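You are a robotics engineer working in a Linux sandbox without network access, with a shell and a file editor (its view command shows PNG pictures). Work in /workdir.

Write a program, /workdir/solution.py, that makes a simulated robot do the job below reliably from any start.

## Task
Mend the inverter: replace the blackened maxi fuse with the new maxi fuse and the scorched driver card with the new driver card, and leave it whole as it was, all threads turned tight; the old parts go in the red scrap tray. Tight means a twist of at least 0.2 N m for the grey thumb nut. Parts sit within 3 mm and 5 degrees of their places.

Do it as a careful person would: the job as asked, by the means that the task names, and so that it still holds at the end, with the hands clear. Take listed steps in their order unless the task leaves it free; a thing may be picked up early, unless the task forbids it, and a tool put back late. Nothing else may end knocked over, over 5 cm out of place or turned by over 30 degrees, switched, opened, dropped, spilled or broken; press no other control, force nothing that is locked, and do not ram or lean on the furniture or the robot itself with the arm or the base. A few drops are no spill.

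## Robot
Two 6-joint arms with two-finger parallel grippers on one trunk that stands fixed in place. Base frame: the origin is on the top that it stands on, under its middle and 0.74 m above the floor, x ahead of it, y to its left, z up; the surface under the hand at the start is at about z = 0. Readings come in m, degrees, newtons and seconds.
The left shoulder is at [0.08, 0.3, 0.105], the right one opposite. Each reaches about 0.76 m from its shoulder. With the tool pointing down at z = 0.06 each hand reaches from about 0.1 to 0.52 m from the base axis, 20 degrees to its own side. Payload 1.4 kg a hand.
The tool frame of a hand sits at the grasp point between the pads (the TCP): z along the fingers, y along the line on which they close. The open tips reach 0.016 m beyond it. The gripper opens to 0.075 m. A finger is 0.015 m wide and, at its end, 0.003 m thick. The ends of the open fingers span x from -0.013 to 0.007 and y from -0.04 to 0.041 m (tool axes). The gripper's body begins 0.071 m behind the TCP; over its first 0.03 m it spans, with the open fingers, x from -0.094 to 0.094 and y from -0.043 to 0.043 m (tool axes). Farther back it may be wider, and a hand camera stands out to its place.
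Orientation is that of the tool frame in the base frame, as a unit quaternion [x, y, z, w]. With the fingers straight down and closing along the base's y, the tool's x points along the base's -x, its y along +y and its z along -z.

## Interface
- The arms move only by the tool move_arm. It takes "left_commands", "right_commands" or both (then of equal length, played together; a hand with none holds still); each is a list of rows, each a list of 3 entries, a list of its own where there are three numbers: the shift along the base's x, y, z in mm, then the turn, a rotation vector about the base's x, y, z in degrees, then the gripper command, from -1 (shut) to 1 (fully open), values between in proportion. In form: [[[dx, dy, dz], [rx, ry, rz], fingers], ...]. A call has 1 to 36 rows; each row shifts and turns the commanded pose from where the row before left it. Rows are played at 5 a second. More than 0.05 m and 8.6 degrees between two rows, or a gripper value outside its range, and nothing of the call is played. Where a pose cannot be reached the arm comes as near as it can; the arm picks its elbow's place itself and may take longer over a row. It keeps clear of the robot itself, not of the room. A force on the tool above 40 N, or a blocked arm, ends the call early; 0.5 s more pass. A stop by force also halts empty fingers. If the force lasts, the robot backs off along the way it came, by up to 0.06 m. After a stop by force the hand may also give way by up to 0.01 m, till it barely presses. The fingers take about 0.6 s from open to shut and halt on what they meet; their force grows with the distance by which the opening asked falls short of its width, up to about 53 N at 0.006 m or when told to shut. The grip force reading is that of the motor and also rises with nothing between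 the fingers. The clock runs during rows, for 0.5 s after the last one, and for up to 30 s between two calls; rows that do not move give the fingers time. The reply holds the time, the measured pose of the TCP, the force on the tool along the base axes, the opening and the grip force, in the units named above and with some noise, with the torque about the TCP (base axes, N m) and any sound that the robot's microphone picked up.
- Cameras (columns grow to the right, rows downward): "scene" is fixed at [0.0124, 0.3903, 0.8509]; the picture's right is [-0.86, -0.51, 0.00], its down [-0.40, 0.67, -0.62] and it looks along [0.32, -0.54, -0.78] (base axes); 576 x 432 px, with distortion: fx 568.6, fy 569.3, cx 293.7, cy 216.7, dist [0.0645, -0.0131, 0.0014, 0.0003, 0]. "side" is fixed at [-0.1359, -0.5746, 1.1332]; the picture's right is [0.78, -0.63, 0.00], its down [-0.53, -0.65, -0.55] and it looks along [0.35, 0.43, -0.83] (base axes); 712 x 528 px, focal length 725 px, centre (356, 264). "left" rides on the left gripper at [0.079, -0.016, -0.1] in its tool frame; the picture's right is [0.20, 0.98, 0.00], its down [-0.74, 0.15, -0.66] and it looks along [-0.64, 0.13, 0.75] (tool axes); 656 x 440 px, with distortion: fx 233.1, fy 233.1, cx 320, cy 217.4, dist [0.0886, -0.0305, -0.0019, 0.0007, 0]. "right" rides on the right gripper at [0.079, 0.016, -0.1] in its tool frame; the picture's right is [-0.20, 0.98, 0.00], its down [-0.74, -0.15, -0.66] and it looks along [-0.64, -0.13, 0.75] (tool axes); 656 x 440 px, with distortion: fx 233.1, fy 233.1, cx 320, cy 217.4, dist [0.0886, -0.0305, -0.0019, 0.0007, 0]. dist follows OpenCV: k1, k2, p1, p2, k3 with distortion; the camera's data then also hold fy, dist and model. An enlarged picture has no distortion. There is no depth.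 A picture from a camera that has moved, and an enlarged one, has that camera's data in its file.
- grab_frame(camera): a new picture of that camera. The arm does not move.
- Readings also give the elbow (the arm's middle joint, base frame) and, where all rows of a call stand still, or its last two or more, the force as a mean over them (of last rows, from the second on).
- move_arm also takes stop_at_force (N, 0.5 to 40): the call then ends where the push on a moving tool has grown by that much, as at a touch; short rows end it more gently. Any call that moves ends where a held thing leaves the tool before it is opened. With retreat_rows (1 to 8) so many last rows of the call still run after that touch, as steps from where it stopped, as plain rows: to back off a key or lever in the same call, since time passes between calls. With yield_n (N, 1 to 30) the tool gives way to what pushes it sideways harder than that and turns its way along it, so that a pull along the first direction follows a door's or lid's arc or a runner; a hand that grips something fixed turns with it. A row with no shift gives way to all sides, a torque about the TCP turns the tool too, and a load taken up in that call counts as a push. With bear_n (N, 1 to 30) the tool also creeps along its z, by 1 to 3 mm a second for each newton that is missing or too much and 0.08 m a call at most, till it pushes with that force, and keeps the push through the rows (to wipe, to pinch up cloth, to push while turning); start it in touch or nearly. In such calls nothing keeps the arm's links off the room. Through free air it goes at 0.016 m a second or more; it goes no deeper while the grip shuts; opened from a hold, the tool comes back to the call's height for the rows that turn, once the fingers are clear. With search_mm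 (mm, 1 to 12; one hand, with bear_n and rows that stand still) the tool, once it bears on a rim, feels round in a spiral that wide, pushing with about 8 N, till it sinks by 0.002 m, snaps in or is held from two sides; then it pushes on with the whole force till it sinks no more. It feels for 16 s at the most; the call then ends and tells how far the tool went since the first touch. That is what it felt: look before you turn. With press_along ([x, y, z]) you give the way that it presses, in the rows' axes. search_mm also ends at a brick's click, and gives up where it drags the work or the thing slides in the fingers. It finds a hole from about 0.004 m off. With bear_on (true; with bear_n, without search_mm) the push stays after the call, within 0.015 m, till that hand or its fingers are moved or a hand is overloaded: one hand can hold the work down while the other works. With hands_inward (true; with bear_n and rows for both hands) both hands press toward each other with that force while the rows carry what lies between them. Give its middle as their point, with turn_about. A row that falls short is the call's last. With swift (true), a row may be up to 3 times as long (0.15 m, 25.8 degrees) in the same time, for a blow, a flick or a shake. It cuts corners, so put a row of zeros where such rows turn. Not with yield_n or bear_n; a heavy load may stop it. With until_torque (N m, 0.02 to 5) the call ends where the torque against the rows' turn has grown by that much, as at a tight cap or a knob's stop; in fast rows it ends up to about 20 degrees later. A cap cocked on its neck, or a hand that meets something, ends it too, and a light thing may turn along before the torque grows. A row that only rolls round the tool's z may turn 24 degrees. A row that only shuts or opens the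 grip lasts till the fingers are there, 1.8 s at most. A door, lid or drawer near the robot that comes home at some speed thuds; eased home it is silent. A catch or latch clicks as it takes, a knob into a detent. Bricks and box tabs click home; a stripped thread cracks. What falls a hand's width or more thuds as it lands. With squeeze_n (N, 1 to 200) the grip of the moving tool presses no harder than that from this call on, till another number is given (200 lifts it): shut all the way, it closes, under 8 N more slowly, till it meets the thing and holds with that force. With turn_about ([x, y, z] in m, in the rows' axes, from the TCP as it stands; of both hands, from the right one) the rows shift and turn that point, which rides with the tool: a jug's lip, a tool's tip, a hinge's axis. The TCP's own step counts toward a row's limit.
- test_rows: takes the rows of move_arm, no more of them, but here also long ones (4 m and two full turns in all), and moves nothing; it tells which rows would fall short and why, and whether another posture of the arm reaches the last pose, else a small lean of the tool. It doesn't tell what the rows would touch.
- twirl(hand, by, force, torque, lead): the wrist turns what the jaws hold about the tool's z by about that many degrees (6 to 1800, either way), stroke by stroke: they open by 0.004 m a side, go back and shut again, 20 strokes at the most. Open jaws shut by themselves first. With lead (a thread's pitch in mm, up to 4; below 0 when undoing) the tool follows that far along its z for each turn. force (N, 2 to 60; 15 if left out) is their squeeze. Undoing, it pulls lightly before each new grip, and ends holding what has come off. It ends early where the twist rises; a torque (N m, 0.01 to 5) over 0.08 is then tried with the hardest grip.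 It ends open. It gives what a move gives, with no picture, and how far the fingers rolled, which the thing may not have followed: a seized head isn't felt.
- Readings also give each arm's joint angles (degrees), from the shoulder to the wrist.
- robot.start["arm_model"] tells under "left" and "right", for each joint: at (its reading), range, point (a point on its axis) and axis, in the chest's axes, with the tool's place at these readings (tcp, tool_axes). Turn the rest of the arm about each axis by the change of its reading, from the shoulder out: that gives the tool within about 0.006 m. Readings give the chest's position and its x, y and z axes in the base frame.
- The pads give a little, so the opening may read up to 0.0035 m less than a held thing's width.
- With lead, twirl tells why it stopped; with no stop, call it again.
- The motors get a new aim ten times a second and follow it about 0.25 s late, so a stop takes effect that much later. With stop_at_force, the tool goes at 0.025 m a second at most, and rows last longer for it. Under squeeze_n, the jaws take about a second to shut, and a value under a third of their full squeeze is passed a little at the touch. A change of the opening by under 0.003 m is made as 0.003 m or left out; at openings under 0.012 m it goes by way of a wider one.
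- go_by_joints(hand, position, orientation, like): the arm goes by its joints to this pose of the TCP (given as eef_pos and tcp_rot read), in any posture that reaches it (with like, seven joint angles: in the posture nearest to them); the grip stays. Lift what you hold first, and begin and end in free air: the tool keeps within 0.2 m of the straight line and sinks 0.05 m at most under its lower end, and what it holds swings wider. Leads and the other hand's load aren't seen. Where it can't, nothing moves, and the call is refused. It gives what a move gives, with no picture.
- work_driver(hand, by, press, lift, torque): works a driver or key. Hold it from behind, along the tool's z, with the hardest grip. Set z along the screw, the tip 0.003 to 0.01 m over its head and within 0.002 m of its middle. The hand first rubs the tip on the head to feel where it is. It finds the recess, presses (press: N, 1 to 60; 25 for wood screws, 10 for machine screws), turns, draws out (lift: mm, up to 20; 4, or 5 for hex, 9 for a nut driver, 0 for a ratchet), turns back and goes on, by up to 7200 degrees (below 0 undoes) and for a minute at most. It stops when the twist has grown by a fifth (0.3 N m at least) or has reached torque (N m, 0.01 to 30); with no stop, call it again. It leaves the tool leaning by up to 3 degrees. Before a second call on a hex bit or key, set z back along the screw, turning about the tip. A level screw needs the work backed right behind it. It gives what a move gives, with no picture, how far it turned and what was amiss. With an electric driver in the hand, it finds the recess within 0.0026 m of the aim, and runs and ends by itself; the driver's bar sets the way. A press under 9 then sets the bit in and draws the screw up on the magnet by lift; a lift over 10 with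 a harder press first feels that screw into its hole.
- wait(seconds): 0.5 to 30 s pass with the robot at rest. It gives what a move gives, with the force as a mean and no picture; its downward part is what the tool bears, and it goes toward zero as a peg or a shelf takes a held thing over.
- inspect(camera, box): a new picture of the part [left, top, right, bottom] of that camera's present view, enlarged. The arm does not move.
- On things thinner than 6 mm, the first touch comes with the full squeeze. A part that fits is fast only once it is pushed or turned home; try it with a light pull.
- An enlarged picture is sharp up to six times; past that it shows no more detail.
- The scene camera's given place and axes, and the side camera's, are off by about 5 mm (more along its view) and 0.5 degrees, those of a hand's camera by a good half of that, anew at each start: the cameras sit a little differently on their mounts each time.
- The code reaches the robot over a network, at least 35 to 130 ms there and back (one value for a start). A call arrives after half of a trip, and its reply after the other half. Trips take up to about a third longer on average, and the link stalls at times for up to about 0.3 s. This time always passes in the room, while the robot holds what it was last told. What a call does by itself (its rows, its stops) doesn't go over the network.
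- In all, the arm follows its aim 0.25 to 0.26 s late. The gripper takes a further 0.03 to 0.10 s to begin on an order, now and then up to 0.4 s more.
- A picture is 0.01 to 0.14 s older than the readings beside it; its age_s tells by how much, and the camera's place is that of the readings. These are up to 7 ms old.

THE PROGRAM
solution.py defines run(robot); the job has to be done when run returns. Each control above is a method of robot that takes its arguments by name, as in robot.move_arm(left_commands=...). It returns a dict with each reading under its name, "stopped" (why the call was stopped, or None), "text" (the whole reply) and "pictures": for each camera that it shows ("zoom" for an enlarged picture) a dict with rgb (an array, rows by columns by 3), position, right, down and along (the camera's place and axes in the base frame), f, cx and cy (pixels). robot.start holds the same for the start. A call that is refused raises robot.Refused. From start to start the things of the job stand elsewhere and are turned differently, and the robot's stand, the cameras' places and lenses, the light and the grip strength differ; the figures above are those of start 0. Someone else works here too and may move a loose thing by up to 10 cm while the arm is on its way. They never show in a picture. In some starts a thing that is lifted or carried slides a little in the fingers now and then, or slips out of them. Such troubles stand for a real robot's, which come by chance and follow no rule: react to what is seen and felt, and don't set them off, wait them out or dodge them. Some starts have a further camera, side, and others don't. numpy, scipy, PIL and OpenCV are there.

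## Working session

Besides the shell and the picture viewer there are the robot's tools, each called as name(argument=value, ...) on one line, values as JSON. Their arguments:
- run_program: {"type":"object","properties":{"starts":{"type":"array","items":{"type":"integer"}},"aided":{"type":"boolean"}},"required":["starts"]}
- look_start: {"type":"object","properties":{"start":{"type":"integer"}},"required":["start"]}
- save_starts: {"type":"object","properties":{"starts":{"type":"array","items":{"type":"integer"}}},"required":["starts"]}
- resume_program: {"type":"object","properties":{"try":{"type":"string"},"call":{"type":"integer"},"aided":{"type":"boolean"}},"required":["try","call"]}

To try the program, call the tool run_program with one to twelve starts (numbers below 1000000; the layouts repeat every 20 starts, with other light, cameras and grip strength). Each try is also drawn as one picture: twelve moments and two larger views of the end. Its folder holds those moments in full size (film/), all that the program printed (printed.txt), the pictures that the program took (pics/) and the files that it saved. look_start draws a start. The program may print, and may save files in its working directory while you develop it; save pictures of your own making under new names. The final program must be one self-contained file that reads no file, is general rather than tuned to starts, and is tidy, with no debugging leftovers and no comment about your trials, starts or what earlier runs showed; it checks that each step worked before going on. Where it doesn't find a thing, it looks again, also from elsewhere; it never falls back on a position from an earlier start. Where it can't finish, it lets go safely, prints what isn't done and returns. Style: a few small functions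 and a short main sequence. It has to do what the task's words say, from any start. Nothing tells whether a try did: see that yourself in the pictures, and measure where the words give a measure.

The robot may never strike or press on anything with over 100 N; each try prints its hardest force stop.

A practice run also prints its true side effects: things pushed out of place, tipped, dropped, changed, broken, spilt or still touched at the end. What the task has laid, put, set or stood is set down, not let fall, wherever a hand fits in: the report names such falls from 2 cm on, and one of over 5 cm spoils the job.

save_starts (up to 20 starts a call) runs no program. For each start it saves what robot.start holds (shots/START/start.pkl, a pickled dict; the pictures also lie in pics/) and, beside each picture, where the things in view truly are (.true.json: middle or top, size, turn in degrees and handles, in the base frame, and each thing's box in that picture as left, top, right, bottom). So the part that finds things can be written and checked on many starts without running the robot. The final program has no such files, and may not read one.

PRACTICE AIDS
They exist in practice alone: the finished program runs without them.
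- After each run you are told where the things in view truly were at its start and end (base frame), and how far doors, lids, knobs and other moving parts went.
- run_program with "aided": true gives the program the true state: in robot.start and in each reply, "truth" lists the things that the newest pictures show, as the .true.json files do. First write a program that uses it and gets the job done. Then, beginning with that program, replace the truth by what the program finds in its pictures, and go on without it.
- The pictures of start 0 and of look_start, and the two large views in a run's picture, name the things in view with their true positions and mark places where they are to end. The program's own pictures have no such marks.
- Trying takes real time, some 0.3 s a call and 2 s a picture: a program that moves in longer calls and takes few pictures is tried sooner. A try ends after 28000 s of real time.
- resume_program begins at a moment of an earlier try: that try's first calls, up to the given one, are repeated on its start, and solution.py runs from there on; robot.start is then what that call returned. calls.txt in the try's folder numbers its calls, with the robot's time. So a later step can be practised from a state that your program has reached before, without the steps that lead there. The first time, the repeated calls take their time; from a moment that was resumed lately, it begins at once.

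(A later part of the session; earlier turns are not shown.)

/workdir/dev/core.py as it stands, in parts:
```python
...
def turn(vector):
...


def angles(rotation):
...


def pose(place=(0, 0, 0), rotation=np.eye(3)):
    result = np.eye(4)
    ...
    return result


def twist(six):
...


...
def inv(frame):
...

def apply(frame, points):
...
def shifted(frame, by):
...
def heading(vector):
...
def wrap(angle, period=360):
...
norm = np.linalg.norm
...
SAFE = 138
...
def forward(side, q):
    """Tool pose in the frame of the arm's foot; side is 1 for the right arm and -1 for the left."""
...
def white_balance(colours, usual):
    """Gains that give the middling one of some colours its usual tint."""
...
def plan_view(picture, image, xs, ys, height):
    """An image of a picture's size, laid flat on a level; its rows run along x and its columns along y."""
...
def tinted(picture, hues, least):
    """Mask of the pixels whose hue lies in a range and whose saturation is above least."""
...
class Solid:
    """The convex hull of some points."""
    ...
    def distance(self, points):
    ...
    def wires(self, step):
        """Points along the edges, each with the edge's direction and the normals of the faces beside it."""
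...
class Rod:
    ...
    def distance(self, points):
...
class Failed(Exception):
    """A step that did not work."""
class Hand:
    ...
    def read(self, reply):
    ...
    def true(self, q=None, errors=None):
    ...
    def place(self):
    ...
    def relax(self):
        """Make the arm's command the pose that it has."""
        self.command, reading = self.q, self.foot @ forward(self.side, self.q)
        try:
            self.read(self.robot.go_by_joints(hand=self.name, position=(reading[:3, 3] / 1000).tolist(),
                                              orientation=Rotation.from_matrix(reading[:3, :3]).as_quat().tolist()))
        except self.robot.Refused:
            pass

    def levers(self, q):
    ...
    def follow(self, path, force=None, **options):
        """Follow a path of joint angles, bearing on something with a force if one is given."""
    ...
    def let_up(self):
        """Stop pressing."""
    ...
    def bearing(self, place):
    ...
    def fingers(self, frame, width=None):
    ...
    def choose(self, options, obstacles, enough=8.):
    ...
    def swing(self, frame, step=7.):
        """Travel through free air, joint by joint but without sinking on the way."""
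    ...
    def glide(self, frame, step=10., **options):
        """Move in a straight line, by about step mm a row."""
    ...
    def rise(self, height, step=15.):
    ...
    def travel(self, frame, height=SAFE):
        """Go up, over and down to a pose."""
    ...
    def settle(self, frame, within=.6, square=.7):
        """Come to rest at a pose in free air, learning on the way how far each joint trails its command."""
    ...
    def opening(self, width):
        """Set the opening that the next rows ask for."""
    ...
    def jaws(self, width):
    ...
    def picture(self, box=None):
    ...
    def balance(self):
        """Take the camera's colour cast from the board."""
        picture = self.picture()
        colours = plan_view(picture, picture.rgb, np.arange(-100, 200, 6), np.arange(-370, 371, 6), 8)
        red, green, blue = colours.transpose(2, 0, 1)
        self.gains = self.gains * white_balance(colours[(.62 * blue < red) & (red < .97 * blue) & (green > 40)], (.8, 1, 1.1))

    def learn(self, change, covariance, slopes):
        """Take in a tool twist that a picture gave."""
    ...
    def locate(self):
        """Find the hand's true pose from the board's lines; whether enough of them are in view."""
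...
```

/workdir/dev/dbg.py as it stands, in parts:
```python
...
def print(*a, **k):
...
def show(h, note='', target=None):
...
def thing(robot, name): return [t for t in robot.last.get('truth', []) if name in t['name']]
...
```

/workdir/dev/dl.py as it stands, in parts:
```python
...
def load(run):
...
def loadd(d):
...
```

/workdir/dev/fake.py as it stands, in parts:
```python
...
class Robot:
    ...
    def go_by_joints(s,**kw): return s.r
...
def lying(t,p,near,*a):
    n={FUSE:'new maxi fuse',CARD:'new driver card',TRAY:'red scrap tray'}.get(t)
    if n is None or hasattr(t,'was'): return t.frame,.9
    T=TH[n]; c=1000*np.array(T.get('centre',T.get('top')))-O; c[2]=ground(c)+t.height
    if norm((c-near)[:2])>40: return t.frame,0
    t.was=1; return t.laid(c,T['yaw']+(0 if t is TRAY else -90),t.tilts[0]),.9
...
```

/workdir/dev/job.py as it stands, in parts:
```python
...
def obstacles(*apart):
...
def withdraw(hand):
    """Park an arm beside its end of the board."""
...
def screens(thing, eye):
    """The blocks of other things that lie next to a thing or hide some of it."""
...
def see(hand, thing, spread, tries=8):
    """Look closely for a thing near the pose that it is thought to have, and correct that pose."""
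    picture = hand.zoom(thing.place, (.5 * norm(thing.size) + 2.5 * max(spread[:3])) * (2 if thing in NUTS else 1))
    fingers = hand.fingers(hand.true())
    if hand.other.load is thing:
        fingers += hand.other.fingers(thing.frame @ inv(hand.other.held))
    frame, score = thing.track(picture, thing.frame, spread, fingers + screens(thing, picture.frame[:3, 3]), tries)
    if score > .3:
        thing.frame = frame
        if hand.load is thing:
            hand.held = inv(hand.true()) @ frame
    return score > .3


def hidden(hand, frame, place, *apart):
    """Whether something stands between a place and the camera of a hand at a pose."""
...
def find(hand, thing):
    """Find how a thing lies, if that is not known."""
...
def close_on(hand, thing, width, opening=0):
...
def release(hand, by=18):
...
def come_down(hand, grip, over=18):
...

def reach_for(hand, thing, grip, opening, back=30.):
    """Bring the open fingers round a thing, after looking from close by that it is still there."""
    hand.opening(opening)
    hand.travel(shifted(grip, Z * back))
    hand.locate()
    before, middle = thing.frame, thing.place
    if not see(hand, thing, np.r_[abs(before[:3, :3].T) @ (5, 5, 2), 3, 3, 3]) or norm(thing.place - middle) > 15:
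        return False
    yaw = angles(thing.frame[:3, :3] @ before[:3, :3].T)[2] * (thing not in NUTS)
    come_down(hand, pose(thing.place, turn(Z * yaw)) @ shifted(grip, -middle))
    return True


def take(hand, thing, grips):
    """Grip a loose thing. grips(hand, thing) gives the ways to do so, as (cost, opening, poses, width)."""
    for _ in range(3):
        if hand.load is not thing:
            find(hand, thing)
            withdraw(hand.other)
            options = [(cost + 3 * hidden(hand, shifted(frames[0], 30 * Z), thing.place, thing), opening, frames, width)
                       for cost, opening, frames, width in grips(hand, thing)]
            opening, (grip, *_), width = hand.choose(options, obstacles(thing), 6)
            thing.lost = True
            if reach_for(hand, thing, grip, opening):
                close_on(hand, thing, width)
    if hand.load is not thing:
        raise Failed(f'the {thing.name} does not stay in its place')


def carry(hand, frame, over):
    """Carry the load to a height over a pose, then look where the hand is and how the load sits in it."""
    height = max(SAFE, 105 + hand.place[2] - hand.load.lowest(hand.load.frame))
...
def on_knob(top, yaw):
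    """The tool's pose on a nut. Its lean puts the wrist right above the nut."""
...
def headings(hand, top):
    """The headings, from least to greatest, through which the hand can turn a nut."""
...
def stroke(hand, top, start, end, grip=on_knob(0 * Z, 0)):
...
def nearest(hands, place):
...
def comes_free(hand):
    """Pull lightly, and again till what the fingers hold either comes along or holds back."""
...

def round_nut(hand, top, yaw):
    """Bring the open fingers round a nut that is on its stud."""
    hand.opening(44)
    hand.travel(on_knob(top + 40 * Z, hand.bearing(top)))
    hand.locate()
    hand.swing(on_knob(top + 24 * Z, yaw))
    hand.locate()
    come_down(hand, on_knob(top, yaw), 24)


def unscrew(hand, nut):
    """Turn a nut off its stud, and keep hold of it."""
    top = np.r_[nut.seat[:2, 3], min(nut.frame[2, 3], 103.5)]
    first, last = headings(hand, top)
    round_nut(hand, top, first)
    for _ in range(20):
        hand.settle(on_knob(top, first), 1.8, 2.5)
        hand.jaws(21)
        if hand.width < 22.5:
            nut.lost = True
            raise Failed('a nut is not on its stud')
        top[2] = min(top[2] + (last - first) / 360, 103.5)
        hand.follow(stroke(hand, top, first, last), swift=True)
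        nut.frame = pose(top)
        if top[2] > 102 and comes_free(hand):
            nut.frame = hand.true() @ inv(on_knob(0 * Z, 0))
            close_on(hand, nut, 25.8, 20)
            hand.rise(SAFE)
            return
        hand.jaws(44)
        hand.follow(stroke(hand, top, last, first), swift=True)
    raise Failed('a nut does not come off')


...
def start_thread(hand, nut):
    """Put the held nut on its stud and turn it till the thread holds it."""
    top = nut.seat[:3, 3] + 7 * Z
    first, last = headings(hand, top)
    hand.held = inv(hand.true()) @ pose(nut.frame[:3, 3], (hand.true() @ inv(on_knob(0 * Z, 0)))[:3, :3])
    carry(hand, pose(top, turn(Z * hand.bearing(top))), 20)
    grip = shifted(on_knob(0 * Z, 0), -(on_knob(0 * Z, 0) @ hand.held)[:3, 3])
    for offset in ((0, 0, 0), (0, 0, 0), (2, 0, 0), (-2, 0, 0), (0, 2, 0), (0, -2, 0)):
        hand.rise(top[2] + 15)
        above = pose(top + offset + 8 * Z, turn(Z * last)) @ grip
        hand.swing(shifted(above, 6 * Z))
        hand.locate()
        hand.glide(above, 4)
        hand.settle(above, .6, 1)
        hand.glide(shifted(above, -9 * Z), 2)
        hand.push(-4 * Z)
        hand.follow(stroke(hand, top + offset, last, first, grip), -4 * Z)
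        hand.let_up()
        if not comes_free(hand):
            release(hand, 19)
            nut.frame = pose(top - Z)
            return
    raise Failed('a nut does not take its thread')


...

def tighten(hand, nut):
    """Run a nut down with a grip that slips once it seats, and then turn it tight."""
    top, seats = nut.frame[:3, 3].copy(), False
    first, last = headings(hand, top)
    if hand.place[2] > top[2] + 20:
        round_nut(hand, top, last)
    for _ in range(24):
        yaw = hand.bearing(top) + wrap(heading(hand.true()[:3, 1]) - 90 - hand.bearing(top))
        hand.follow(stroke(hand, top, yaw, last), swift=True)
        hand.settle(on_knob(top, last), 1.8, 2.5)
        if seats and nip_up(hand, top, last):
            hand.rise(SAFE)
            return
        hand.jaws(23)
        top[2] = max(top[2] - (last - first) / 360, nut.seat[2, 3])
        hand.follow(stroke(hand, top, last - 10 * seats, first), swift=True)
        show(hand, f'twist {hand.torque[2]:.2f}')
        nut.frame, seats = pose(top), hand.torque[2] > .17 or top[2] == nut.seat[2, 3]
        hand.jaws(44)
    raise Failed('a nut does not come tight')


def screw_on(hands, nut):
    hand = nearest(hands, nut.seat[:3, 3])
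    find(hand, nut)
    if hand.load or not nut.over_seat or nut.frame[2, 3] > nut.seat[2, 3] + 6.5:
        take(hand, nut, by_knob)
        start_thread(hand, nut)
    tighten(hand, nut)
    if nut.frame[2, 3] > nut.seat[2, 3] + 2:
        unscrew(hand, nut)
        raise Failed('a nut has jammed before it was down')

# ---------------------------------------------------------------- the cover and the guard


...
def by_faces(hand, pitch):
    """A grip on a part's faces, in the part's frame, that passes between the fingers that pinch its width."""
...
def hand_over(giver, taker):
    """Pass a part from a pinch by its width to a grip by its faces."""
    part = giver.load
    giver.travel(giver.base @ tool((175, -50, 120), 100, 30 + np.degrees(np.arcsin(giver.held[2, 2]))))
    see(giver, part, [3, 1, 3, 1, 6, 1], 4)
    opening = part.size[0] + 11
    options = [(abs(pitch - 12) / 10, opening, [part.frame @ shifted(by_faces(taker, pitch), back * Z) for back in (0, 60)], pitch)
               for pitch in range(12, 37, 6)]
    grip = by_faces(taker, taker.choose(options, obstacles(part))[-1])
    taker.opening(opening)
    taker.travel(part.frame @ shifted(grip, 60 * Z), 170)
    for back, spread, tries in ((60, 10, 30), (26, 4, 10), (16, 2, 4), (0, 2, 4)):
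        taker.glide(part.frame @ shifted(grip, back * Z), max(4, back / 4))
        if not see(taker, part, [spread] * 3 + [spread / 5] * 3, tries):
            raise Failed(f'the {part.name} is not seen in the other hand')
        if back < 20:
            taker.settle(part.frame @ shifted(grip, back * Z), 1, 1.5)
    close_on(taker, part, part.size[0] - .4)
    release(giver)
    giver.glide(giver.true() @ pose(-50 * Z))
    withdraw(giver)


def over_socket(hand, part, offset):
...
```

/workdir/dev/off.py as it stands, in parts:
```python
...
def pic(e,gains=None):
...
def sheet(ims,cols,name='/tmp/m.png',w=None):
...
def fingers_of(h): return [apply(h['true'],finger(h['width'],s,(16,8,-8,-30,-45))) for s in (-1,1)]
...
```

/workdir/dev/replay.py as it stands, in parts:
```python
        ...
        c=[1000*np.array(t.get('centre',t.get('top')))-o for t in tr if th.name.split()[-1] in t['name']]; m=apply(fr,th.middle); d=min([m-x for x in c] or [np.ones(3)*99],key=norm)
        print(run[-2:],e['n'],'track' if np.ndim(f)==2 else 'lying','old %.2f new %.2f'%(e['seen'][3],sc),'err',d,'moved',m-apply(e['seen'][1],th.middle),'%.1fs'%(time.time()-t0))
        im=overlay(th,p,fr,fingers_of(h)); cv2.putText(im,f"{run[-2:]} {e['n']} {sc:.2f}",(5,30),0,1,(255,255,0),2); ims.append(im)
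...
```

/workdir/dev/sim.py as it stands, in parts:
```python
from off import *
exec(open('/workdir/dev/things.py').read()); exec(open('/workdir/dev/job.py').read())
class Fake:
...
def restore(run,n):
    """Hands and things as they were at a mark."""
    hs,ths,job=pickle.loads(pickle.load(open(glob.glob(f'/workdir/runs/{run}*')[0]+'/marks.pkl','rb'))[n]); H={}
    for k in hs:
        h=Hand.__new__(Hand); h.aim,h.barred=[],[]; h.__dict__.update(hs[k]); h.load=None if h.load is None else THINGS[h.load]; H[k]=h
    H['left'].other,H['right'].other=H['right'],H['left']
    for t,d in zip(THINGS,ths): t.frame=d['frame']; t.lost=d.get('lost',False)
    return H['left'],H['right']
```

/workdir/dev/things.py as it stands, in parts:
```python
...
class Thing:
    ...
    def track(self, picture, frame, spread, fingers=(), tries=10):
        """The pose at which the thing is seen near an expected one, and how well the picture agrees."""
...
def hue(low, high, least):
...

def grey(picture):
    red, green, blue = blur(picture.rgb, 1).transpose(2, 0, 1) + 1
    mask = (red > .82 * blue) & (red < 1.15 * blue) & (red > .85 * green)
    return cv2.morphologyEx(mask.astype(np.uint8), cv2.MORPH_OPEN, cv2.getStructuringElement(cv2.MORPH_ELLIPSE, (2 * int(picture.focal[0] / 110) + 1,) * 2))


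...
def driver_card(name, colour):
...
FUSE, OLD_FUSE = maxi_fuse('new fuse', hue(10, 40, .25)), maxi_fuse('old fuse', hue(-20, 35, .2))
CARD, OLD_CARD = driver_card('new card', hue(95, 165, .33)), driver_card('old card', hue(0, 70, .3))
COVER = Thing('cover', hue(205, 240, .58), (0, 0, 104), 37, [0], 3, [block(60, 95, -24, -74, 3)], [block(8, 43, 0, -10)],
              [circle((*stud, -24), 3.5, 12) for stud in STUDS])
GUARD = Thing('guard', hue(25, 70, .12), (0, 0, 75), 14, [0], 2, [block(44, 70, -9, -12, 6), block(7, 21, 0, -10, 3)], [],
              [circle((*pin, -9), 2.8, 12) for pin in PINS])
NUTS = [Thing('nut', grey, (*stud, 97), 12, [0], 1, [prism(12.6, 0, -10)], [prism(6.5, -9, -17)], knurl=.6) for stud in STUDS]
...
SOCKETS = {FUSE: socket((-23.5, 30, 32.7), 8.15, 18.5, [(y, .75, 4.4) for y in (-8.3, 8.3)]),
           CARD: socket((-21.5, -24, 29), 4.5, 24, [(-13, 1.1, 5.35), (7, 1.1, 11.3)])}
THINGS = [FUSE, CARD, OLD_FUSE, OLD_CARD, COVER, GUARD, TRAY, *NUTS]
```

View /tmp/m.png

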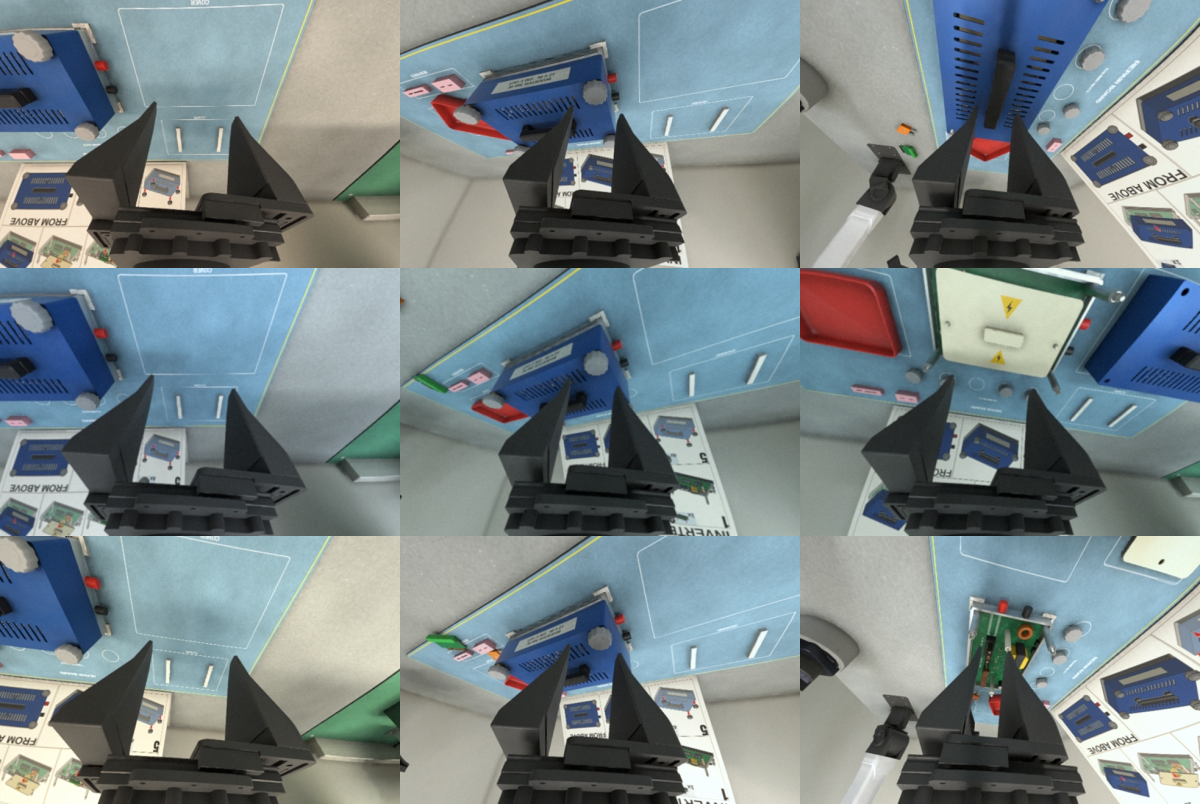

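```bash
cd /workdir && export PYTHONPATH=$PYTHONPATH:/workdir/dev
python3 - <<'E'
import re
def sub(f,a,b,n=1):
    s=open(f).read(); assert s.count(a)>=1,(f,a); assert n==0 or s.count(a)==n,(f,a,s.count(a)); open(f,'w').write(s.replace(a,b))
C,T,J='dev/core.py','dev/things.py','dev/job.py'
sub(C,'''        red, green, blue = colours.transpose(2, 0, 1)
        self.gains = self.gains * white_balance(colours[(.62 * blue < red) & (red < .97 * blue) & (green > 40)], (.8, 1, 1.1))
''','''        red, green, blue = colours.transpose(2, 0, 1)
        bare = (.45 * blue < red) & (red < 1.05 * blue) & (green > .7 * np.percentile(green[green > 0], 80))
        self.gains = self.gains * white_balance(colours[bare], (.8, 1, 1.1))
''')
sub(C,'''        self.command, reading = self.q, self.foot @ forward(self.side, self.q)
        try:
            self.read(self.robot.go_by_joints(hand=self.name, position=(reading[:3, 3] / 1000).tolist(),
                                              orientation=Rotation.from_matrix(reading[:3, :3]).as_quat().tolist()))
        except self.robot.Refused:
            pass
''','''        q, reading = self.q, self.foot @ forward(self.side, self.q)
        try:
            self.read(self.robot.go_by_joints(hand=self.name, position=(reading[:3, 3] / 1000).tolist(),
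                                              orientation=Rotation.from_matrix(reading[:3, :3]).as_quat().tolist()))
            self.command = q
        except self.robot.Refused:
            if self.reply['stopped'] or 'out of reach' in self.reply['text']:
                self.command = q
            else:
                self.let_up()
''')
sub(T,'''def grey(picture):''','''def card_green(picture):
    """Both of the card's greens, or only that of its head where the inverter's own circuit board fills the view."""
    mask = tinted(picture, (95, 165), .33)
    return mask if mask.mean() < .2 else tinted(picture, (95, 134), .33)


def grey(picture):''')
sub(T,"driver_card('new card', hue(95, 165, .33))","driver_card('new card', card_green)")
sub(T,"hue(25, 70, .12)","hue(20, 85, .11)")
E
python3 - <<'E'
from sim import *
np.set_printoptions(precision=2,suppress=True,linewidth=220)
for d in sorted(glob.glob('/workdir/runs/030*')+glob.glob('/workdir/runs/029*')):
    L=loadd(d.split('/')[-1]); s=[]
    for cam in ('left','right'):
        es=[e for e in L if e['call']=='grab_frame' and e['kw']['camera']==cam]
        p=pic(es[0],{cam:1}); colours=plan_view(p,p.rgb,np.arange(-100,200,6),np.arange(-370,371,6),8); red,green,blue=colours.transpose(2,0,1)
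        bare = (.45 * blue < red) & (red < 1.05 * blue) & (green > .7 * np.percentile(green[green > 0], 80))
        g=white_balance(colours[bare],(.8,1,1.1)); s+=[g,es[-1]['hands'][cam].get('gains'),bare.sum(),'%.2f'%np.median(red[bare]/blue[bare])]
    print(d[-2:],*s)
E
```

```text
40 [0.95 1.   1.06] None 2276 0.81 [0.96 1.   1.05] None 1710 0.79
41 [1.01 1.   0.99] None 2434 0.71 [0.99 1.   1.01] None 1872 0.74
42 [0.99 1.   1.  ] None 2315 0.73 [0.97 1.   0.98] None 1794 0.73
43 [1.01 1.   0.99] None 2252 0.71 [0.99 1.   1.04] None 1852 0.76
44 [0.94 1.   1.06] None 2211 0.82 [0.86 1.   1.12] None 1806 0.94
48 [0.95 1.   1.02] None 2281 0.78 [1.   1.   0.99] None 2062 0.72
49 [0.98 1.   0.97] None 2347 0.72 [1.01 1.   0.97] None 1982 0.70
50 [0.97 1.   1.05] None 2332 0.79 [0.95 1.   1.08] None 1726 0.83
40 [0.95 1.   1.06] [0.95 1.   1.06] 2288 0.81 [0.96 1.   1.05] [0.96 1.   1.05] 1719 0.79
41 [1.01 1.   0.99] [1.01 1.   0.99] 2438 0.71 [0.99 1.   1.01] [0.99 1.   1.01] 1889 0.74
44 [0.94 1.   1.06] [0.94 1.   1.06] 2208 0.82 [0.86 1.   1.12] [0.87 1.   1.11] 1836 0.94
45 [1.1  1.   0.93] [0.98 1.   0.97] 2347 0.61 [1.08 1.   0.94] [1.06 1.   0.95] 1932 0.63
46 [0.88 1.   1.1 ] [0.88 1.   1.1 ] 2315 0.91 [0.95 1.   1.05] [0.95 1.   1.05] 1982 0.80
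47 [1.04 1.   0.99] [1.04 1.   0.99] 2441 0.69 [0.96 1.   1.03] [0.96 1.   1.03] 1833 0.78
51 [0.97 1.   1.06] [0.97 1.   1.06] 2262 0.79 [0.93 1.   1.07] [0.93 1.   1.07] 1962 0.83
52 [1.04 1.   0.96] [1.04 1.   0.96] 2346 0.66 [1.03 1.   0.96] [1.03 1.   0.96] 1908 0.67
53 [0.97 1.   1.  ] [0.97 1.   1.  ] 2284 0.75 [1.   1.   0.98] [1.   1.   0.98] 1982 0.71
54 [1.02 1.   0.96] [1.02 1.   0.96] 2338 0.68 [1.06 1.   0.93] [1.05 1.   0.93] 2162 0.63
55 [0.99 1.   1.02] [0.99 1.   1.02] 2275 0.75 [1.04 1.   0.99] [1.04 1.   0.99] 1966 0.69
56 [1.   1.   0.95] [0.99 1.   0.95] 2519 0.69 [1.01 1.   0.99] [1.01 1.   0.99] 1758 0.71
```

```bash
cd /workdir && export PYTHONPATH=$PYTHONPATH:/workdir/dev && cat > /tmp/rh.py <<'E'
from sim import *
import bisect,time
np.set_printoptions(precision=1,suppress=True,linewidth=200); ALL=THINGS+list(SOCKETS.values())
th={'card':CARD,'fuse':FUSE}[sys.argv[1]]; rng=np.random.default_rng(1); off=float(sys.argv[2]); R=[]
for run in sys.argv[3:]:
    L=loadd(run); M=pickle.load(open(glob.glob(f'/workdir/runs/{run}*')[0]+'/marks.pkl','rb')); ks=sorted(M); o=pickle.loads(M[ks[-1]])[2]['origin']; n=0
    for e in L:
        if e.get('truth'): tr=e['truth']
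        if 'seen' not in e or ALL[e['seen'][0]] is not th or e['kw']['camera']!='left' or e['hands']['left']['width']>12 or n>=4: continue
        n+=1; restore(run,ks[bisect.bisect(ks,e['n'])-1]); p=pic(e); p.frame=e['seen'][2]; h=e['hands']['left']
        c=[1000*np.array(t['centre'])-o for t in tr if th.name.replace('new ','new driver ' if th is CARD else 'new maxi ')==t['name']][0]
        f=e['seen'][4]@twist(rng.uniform(-1,1,6)*[.3,1,1,1,.2,.2]*off); t0=time.time()
        fr,sc=th.track(p,f,np.array([3,3,3,3,3,3]),fingers_of(h),8)
        cen=lambda fr: apply(fr,-Z*th.size[2]/2)-c
        R.append(np.r_[e['seen'][3],sc,cen(e['seen'][1]),cen(fr)])
        if sc<.45 or norm(cen(fr))>3.5: print(run[-2:],e['n'],'old %.2f new %.2f'%(e['seen'][3],sc),'old err',cen(e['seen'][1]),'new',cen(fr),'%.1fs'%(time.time()-t0))
R=np.array(R); np.set_printoptions(precision=2); print(len(R),np.median(R,0),R.std(0))
E
python3 /tmp/rh.py card 0 $(ls runs | grep ^030 | grep -v 45);  python3 /tmp/rh.py card 5 $(ls runs | grep ^030 | grep -v 45)
```

```text
41 717 old 0.60 new 0.82 old err [-3.9 -1.5 -0.5] new [-3.9 -1.5 -0.5] 0.5s
34 [ 0.55  0.79 -0.89  0.06  1.29 -0.94 -0.01  1.32] [0.14 0.06 0.93 1.43 1.43 0.92 0.62 0.65]
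41 717 old 0.60 new 0.78 old err [-3.9 -1.5 -0.5] new [-3.9 -1.5 -0.5] 0.4s
55 712 old 0.51 new 0.69 old err [-0.   1.1  1.3] new [-0.4  1.1  3.5] 0.4s
56 655 old 0.15 new 0.53 old err [ 0.6 -0.9  1. ] new [ 0.6 -3.5 -3.3] 0.5s
34 [ 0.55  0.73 -0.89  0.06  1.29 -0.94  0.07  1.36] [0.14 0.07 0.93 1.43 1.43 0.97 0.86 1.09]
```

```bash
cd /workdir && export PYTHONPATH=$PYTHONPATH:/workdir/dev && cat > dev/ed.py <<'E'
C,T,J='/workdir/dev/core.py','/workdir/dev/things.py','/workdir/dev/job.py'
def sub(f,a,b,n=1):
    s=open(f).read(); assert s.count(a)>=1,(f,a); assert n==0 or s.count(a)==n,(f,a,s.count(a)); open(f,'w').write(s.replace(a,b))
def func(f,name,new):
    """Replace a top-level function."""
    import re
    s=open(f).read(); m=re.search(r'^def %s\(.*?(?=\n\n\n|\n\n# ---|\Z)'%name,s,re.S|re.M); assert m,name
    open(f,'w').write(s[:m.start()]+new.strip('\n')+s[m.end():])
E
python3 - <<'E'
from ed import *
sub(J,'''    frame, score = thing.track(picture, thing.frame, spread, fingers + screens(thing, picture.frame[:3, 3]), tries)
    if score > .3:''','''    fingers += screens(thing, picture.frame[:3, 3])
    frame, score = thing.track(picture, thing.frame, spread, fingers, tries)
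    if score < .5 and tries:
        frame, score = max((frame, score), thing.track(picture, thing.frame, 2 * np.array(spread), fingers, 24), key=lambda found: found[1])
    if score > .3:''')
func(J,'reach_for','''
def reach_for(hand, thing, grip, opening, unseen):
    """Bring the open fingers round a thing, after looking from close by that it is still there, unless it may go unseen."""
    hand.opening(opening)
    hand.travel(shifted(grip, 30 * Z))
    hand.locate()
    before, middle = thing.frame, thing.place
    if not (unseen or see(hand, thing, np.r_[abs(before[:3, :3].T) @ (5, 5, 2), 3, 3, 3])) or norm(thing.place - middle) > 15:
        return False
    yaw = angles(thing.frame[:3, :3] @ before[:3, :3].T)[2] * (thing not in NUTS)
    come_down(hand, pose(thing.place, turn(Z * yaw)) @ shifted(grip, -middle))
    return True
''')
func(J,'take','''
def take(hand, thing, grips):
    """Grip a loose thing. grips(hand, thing) gives the ways to do so, as (cost, opening, poses, width)."""
    def blind(grip):
        return hidden(hand, shifted(grip, 30 * Z), thing.place, thing)

    for again in range(3):
        if hand.load is not thing:
            find(hand, thing)
            withdraw(hand.other)
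            options = [(cost + 3 * blind(frames[0]), opening, frames, width) for cost, opening, frames, width in grips(hand, thing)]
            opening, (grip, *_), width = hand.choose(options, obstacles(thing), 6)
            thing.lost = True
            if reach_for(hand, thing, grip, opening, again and blind(grip)):
                close_on(hand, thing, width)
    if hand.load is not thing:
        raise Failed(f'the {thing.name} does not stay in its place')
''')
sub(J,'''def unscrew(hand, nut):''','''def wind_back(hand, top, yaw):
    """Take the fingers round a nut to a new heading, wide open and a little raised so that they catch on nothing."""
    hand.jaws(58)
    now = hand.bearing(top) + wrap(heading(hand.true()[:3, 1]) - 90 - hand.bearing(top))
    hand.follow(stroke(hand, top + 4 * Z, now, yaw), swift=True)
    if norm(hand.place - on_knob(top, yaw)[:3, 3]) > 18:
        raise Failed('a finger has caught on a nut')
    hand.settle(on_knob(top, yaw), 1.8, 2.5)


def grip_knob(hand, nut, opening):
    hand.jaws(opening)
    if not 24 < hand.width < 28:
        nut.lost = True
        raise Failed('the fingers have missed a nut')


def unscrew(hand, nut):''')
func(J,'round_nut','''
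def round_nut(hand, top, yaw):
    """Bring the open fingers round a nut that is on its stud."""
    hand.opening(58)
    hand.travel(on_knob(top + 40 * Z, hand.bearing(top)))
    hand.locate()
    hand.swing(on_knob(top + 24 * Z, yaw))
    hand.locate()
    come_down(hand, on_knob(top, yaw), 24)
    hand.settle(on_knob(top, yaw), 1.8, 2.5)
''')
sub(J,'''        hand.settle(on_knob(top, first), 1.8, 2.5)
        hand.jaws(21)
        if hand.width < 22.5:
            nut.lost = True
            raise Failed('a nut is not on its stud')
''','''        grip_knob(hand, nut, 21)
''')
sub(J,'''        hand.jaws(44)
        hand.follow(stroke(hand, top, last, first), swift=True)
''','''        wind_back(hand, top, first)
''')
func(J,'nip_up','''
def nip_up(hand, nut, top, yaw):
    """Turn a nut on by small steps, with the hardest grip; whether it is tight."""
    grip_knob(hand, nut, 20)
    for step in range(10):
        hand.follow(stroke(hand, top, yaw - 2.5 * step, yaw - 2.5 * (step + 1)))
        show(hand, f'twist {hand.torque[2]:.2f}')
        if step > 2 and not .2 < hand.torque[2] < .62:
            break
    tight = hand.torque[2] > .38
    hand.let_up()
    hand.jaws(44)
    return tight
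''')
func(J,'tighten','''
def tighten(hand, nut):
    """Run a nut down with a grip that slips once it seats, and then turn it tight."""
    top, seats = np.r_[nut.seat[:2, 3], nut.frame[2, 3]], False
    first, last = headings(hand, top)
    if hand.place[2] > top[2] + 20:
        round_nut(hand, top, last)
    else:
        wind_back(hand, top, last)
    for _ in range(24):
        if seats and nip_up(hand, nut, top, last):
            hand.rise(SAFE)
            return
        grip_knob(hand, nut, 23)
        top[2] = max(top[2] - (last - first) / 360, nut.seat[2, 3])
        hand.follow(stroke(hand, top, last - 10 * seats, first), swift=True)
        show(hand, f'twist {hand.torque[2]:.2f}')
        nut.frame, seats = pose(top), hand.torque[2] > .17 or top[2] == nut.seat[2, 3]
        wind_back(hand, top, last)
    raise Failed('a nut does not come tight')
''')
func(J,'screw_on','''
def screw_on(hands, nut):
    hand = nearest(hands, nut.seat[:3, 3])
    if hand.load or nut.lost or not nut.over_seat:
        take(hand, nut, by_knob)
        if not nut.over_seat or comes_free(hand):
            start_thread(hand, nut)
        release(hand, 19)
    tighten(hand, nut)
    if nut.frame[2, 3] > nut.seat[2, 3] + 2:
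        unscrew(hand, nut)
        raise Failed('a nut has jammed before it was down')
''')
sub(J,'''            release(hand, 19)
            nut.frame = pose(top - Z)
            return''','''            hand.load, nut.frame = None, pose(top - Z)
            return''')
sub(J,'''    opening = part.size[0] + 11
''','''    opening = part.size[0] + 18
''')
sub(J,'''    giver.glide(giver.true() @ pose(-50 * Z))
    withdraw(giver)
''','''    giver.glide(giver.true() @ pose(-50 * Z))
    withdraw(giver)
    see(taker, part, [3, 4, 4, 4, 3, 3], 24)
''')
E
python3 - <<'E'
from sim import *
# gap between the taker's and the giver's fingers at the hand-over, for two openings
for run,lab in (('030_start44',None),('030_start56',None),('030_start40',None),('030_start53',None)):
    M=pickle.load(open(f'runs/{run}/marks.pkl','rb'))
    for n in M:
        L,R=restore(run,n)
        if R.load in (FUSE,CARD) and pickle.loads(M[n])[2]['step'] in (9,11):
            part=R.load; out=[]
            for op in (11,18):
                grip=part.frame@by_faces(L,12)
                edges=np.vstack([Solid(p).wires(2)[:,:3] for p in L.fingers(grip,part.size[0]+op)])
                out.append(min(Solid(p).distance(edges).min() for p in R.fingers(R.true())))
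            print(run,n,part.name,np.round(out,1))
E
```

```text
030_start44 472 new fuse [3. 3.]
030_start44 503 new fuse [3.1 2.8]
030_start44 655 new card [4.3 3.8]
030_start56 495 new fuse [4. 4.]
030_start56 617 new card [3.1 2.3]
030_start40 498 new fuse [2.2 1.9]
030_start40 619 new card [7.8 7.7]
030_start53 522 new fuse [4.7 4.3]
030_start53 644 new card [5.2 4.5]
```

```bash
cd /workdir && export PYTHONPATH=$PYTHONPATH:/workdir/dev && sed -n '/^def finger/,/^$/p' dev/core.py; python3 - <<'E'
from sim import *
np.set_printoptions(precision=1,suppress=True,linewidth=200); ims=[]
for run,n in (('030_start44',472),('030_start56',617),('030_start40',498),('030_start40',619)):
    L,R=restore(run,n); part=R.load
    G=[apply(inv(part.frame),p) for p in R.fingers(R.true())]
    print(run,part.name,'giver tip',apply(inv(R.held),[0,0,16]))
    for pitch in (0,12,24):
        out=[]
        for dy in (-3,-1.5,0,1.5,3):
            grip=shifted(by_faces(L,pitch),dy*Y)
            edges=np.vstack([Solid(p).wires(2)[:,:3] for p in L.fingers(grip,part.size[0]+18)])
            d=np.min([Solid(p).distance(edges) for p in G],0); out.append(d.min())
            if dy==0: at=edges[d.argmin()]
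        print('  pitch',pitch,np.array(out),at)
    im=np.full((400,800,3),255,np.uint8)
    for pts,col in [(s.points,(255,150,0)) for s in part.body+part.trim]+[(g,(200,0,0)) for g in G]+[(p,(0,0,200)) for p in L.fingers(by_faces(L,12),part.size[0]+18)]:
        for k,ax in enumerate((0,1)):
            cv2.polylines(im,[cv2.convexHull(np.int32(np.c_[pts[:,ax]*3+200+400*k,220-3*pts[:,2]]))],True,col,1)
    ims.append(im)
sheet(ims,2,w=700)
E
```

```text
def finger(width, side, levels):
    """Points on a finger at some levels along the tool's z."""
    points = []
    for z in levels:
        back, thick = np.interp(-z, [-16, 30, 45, 49], [4, 51, 74, 95]), np.interp(-z, [-16, 8, 55], [3, 6, 21])
        points += [(x, side * (width / 2 + y), z) for x in np.linspace(-back, 7, 2 + int(back / 12)) for y in (0, thick)]
    return np.array(points)

030_start44 new fuse giver tip [ -0.2  -0.7 -15.2]
  pitch 0 [ 3.2  1.7  0.2 -1.3 -2.6] [ 15.   13.  -11.5]
  pitch 12 [4.2 4.1 3.  1.7 0.4] [18.2 10.2 -6. ]
  pitch 24 [3.8 4.7 4.5 3.7 2.3] [19.1  8.7 -3.8]
030_start56 new card giver tip [-1.7  0.6 -5. ]
  pitch 0 [-2.7 -1.8 -1.5 -0.8  0. ] [ 23.8 -25.6  12.5]
  pitch 12 [0.7 1.2 2.3 2.8 3.5] [ 23.5 -22.7  17.1]
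  pitch 24 [3.2 3.9 5.1 4.4 3.1] [27.3 19.9 21.4]
030_start40 new fuse giver tip [ -0.8  -1.4 -13.5]
  pitch 0 [ 2.4  0.9 -0.6 -2.1 -2.5] [17.2 13.  -8.5]
  pitch 12 [ 4.3  3.2  1.9  0.7 -0.4] [18.6 10.6 -4.1]
  pitch 24 [3.9 4.3 3.6 2.1 1.4] [19.1  8.7 -3.8]
030_start40 new card giver tip [-2.4 -2.5 -7.7]
  pitch 0 [2.8 3.9 4.3 5.  5.8] [ 23.2 -22.6   9.9]
  pitch 12 [5.8 6.5 7.7 6.5 5.3] [ 22.6 -19.2  12.4]
  pitch 24 [7.7 7.  6.2 5.5 4.1] [24.9 15.9 12.4]
```

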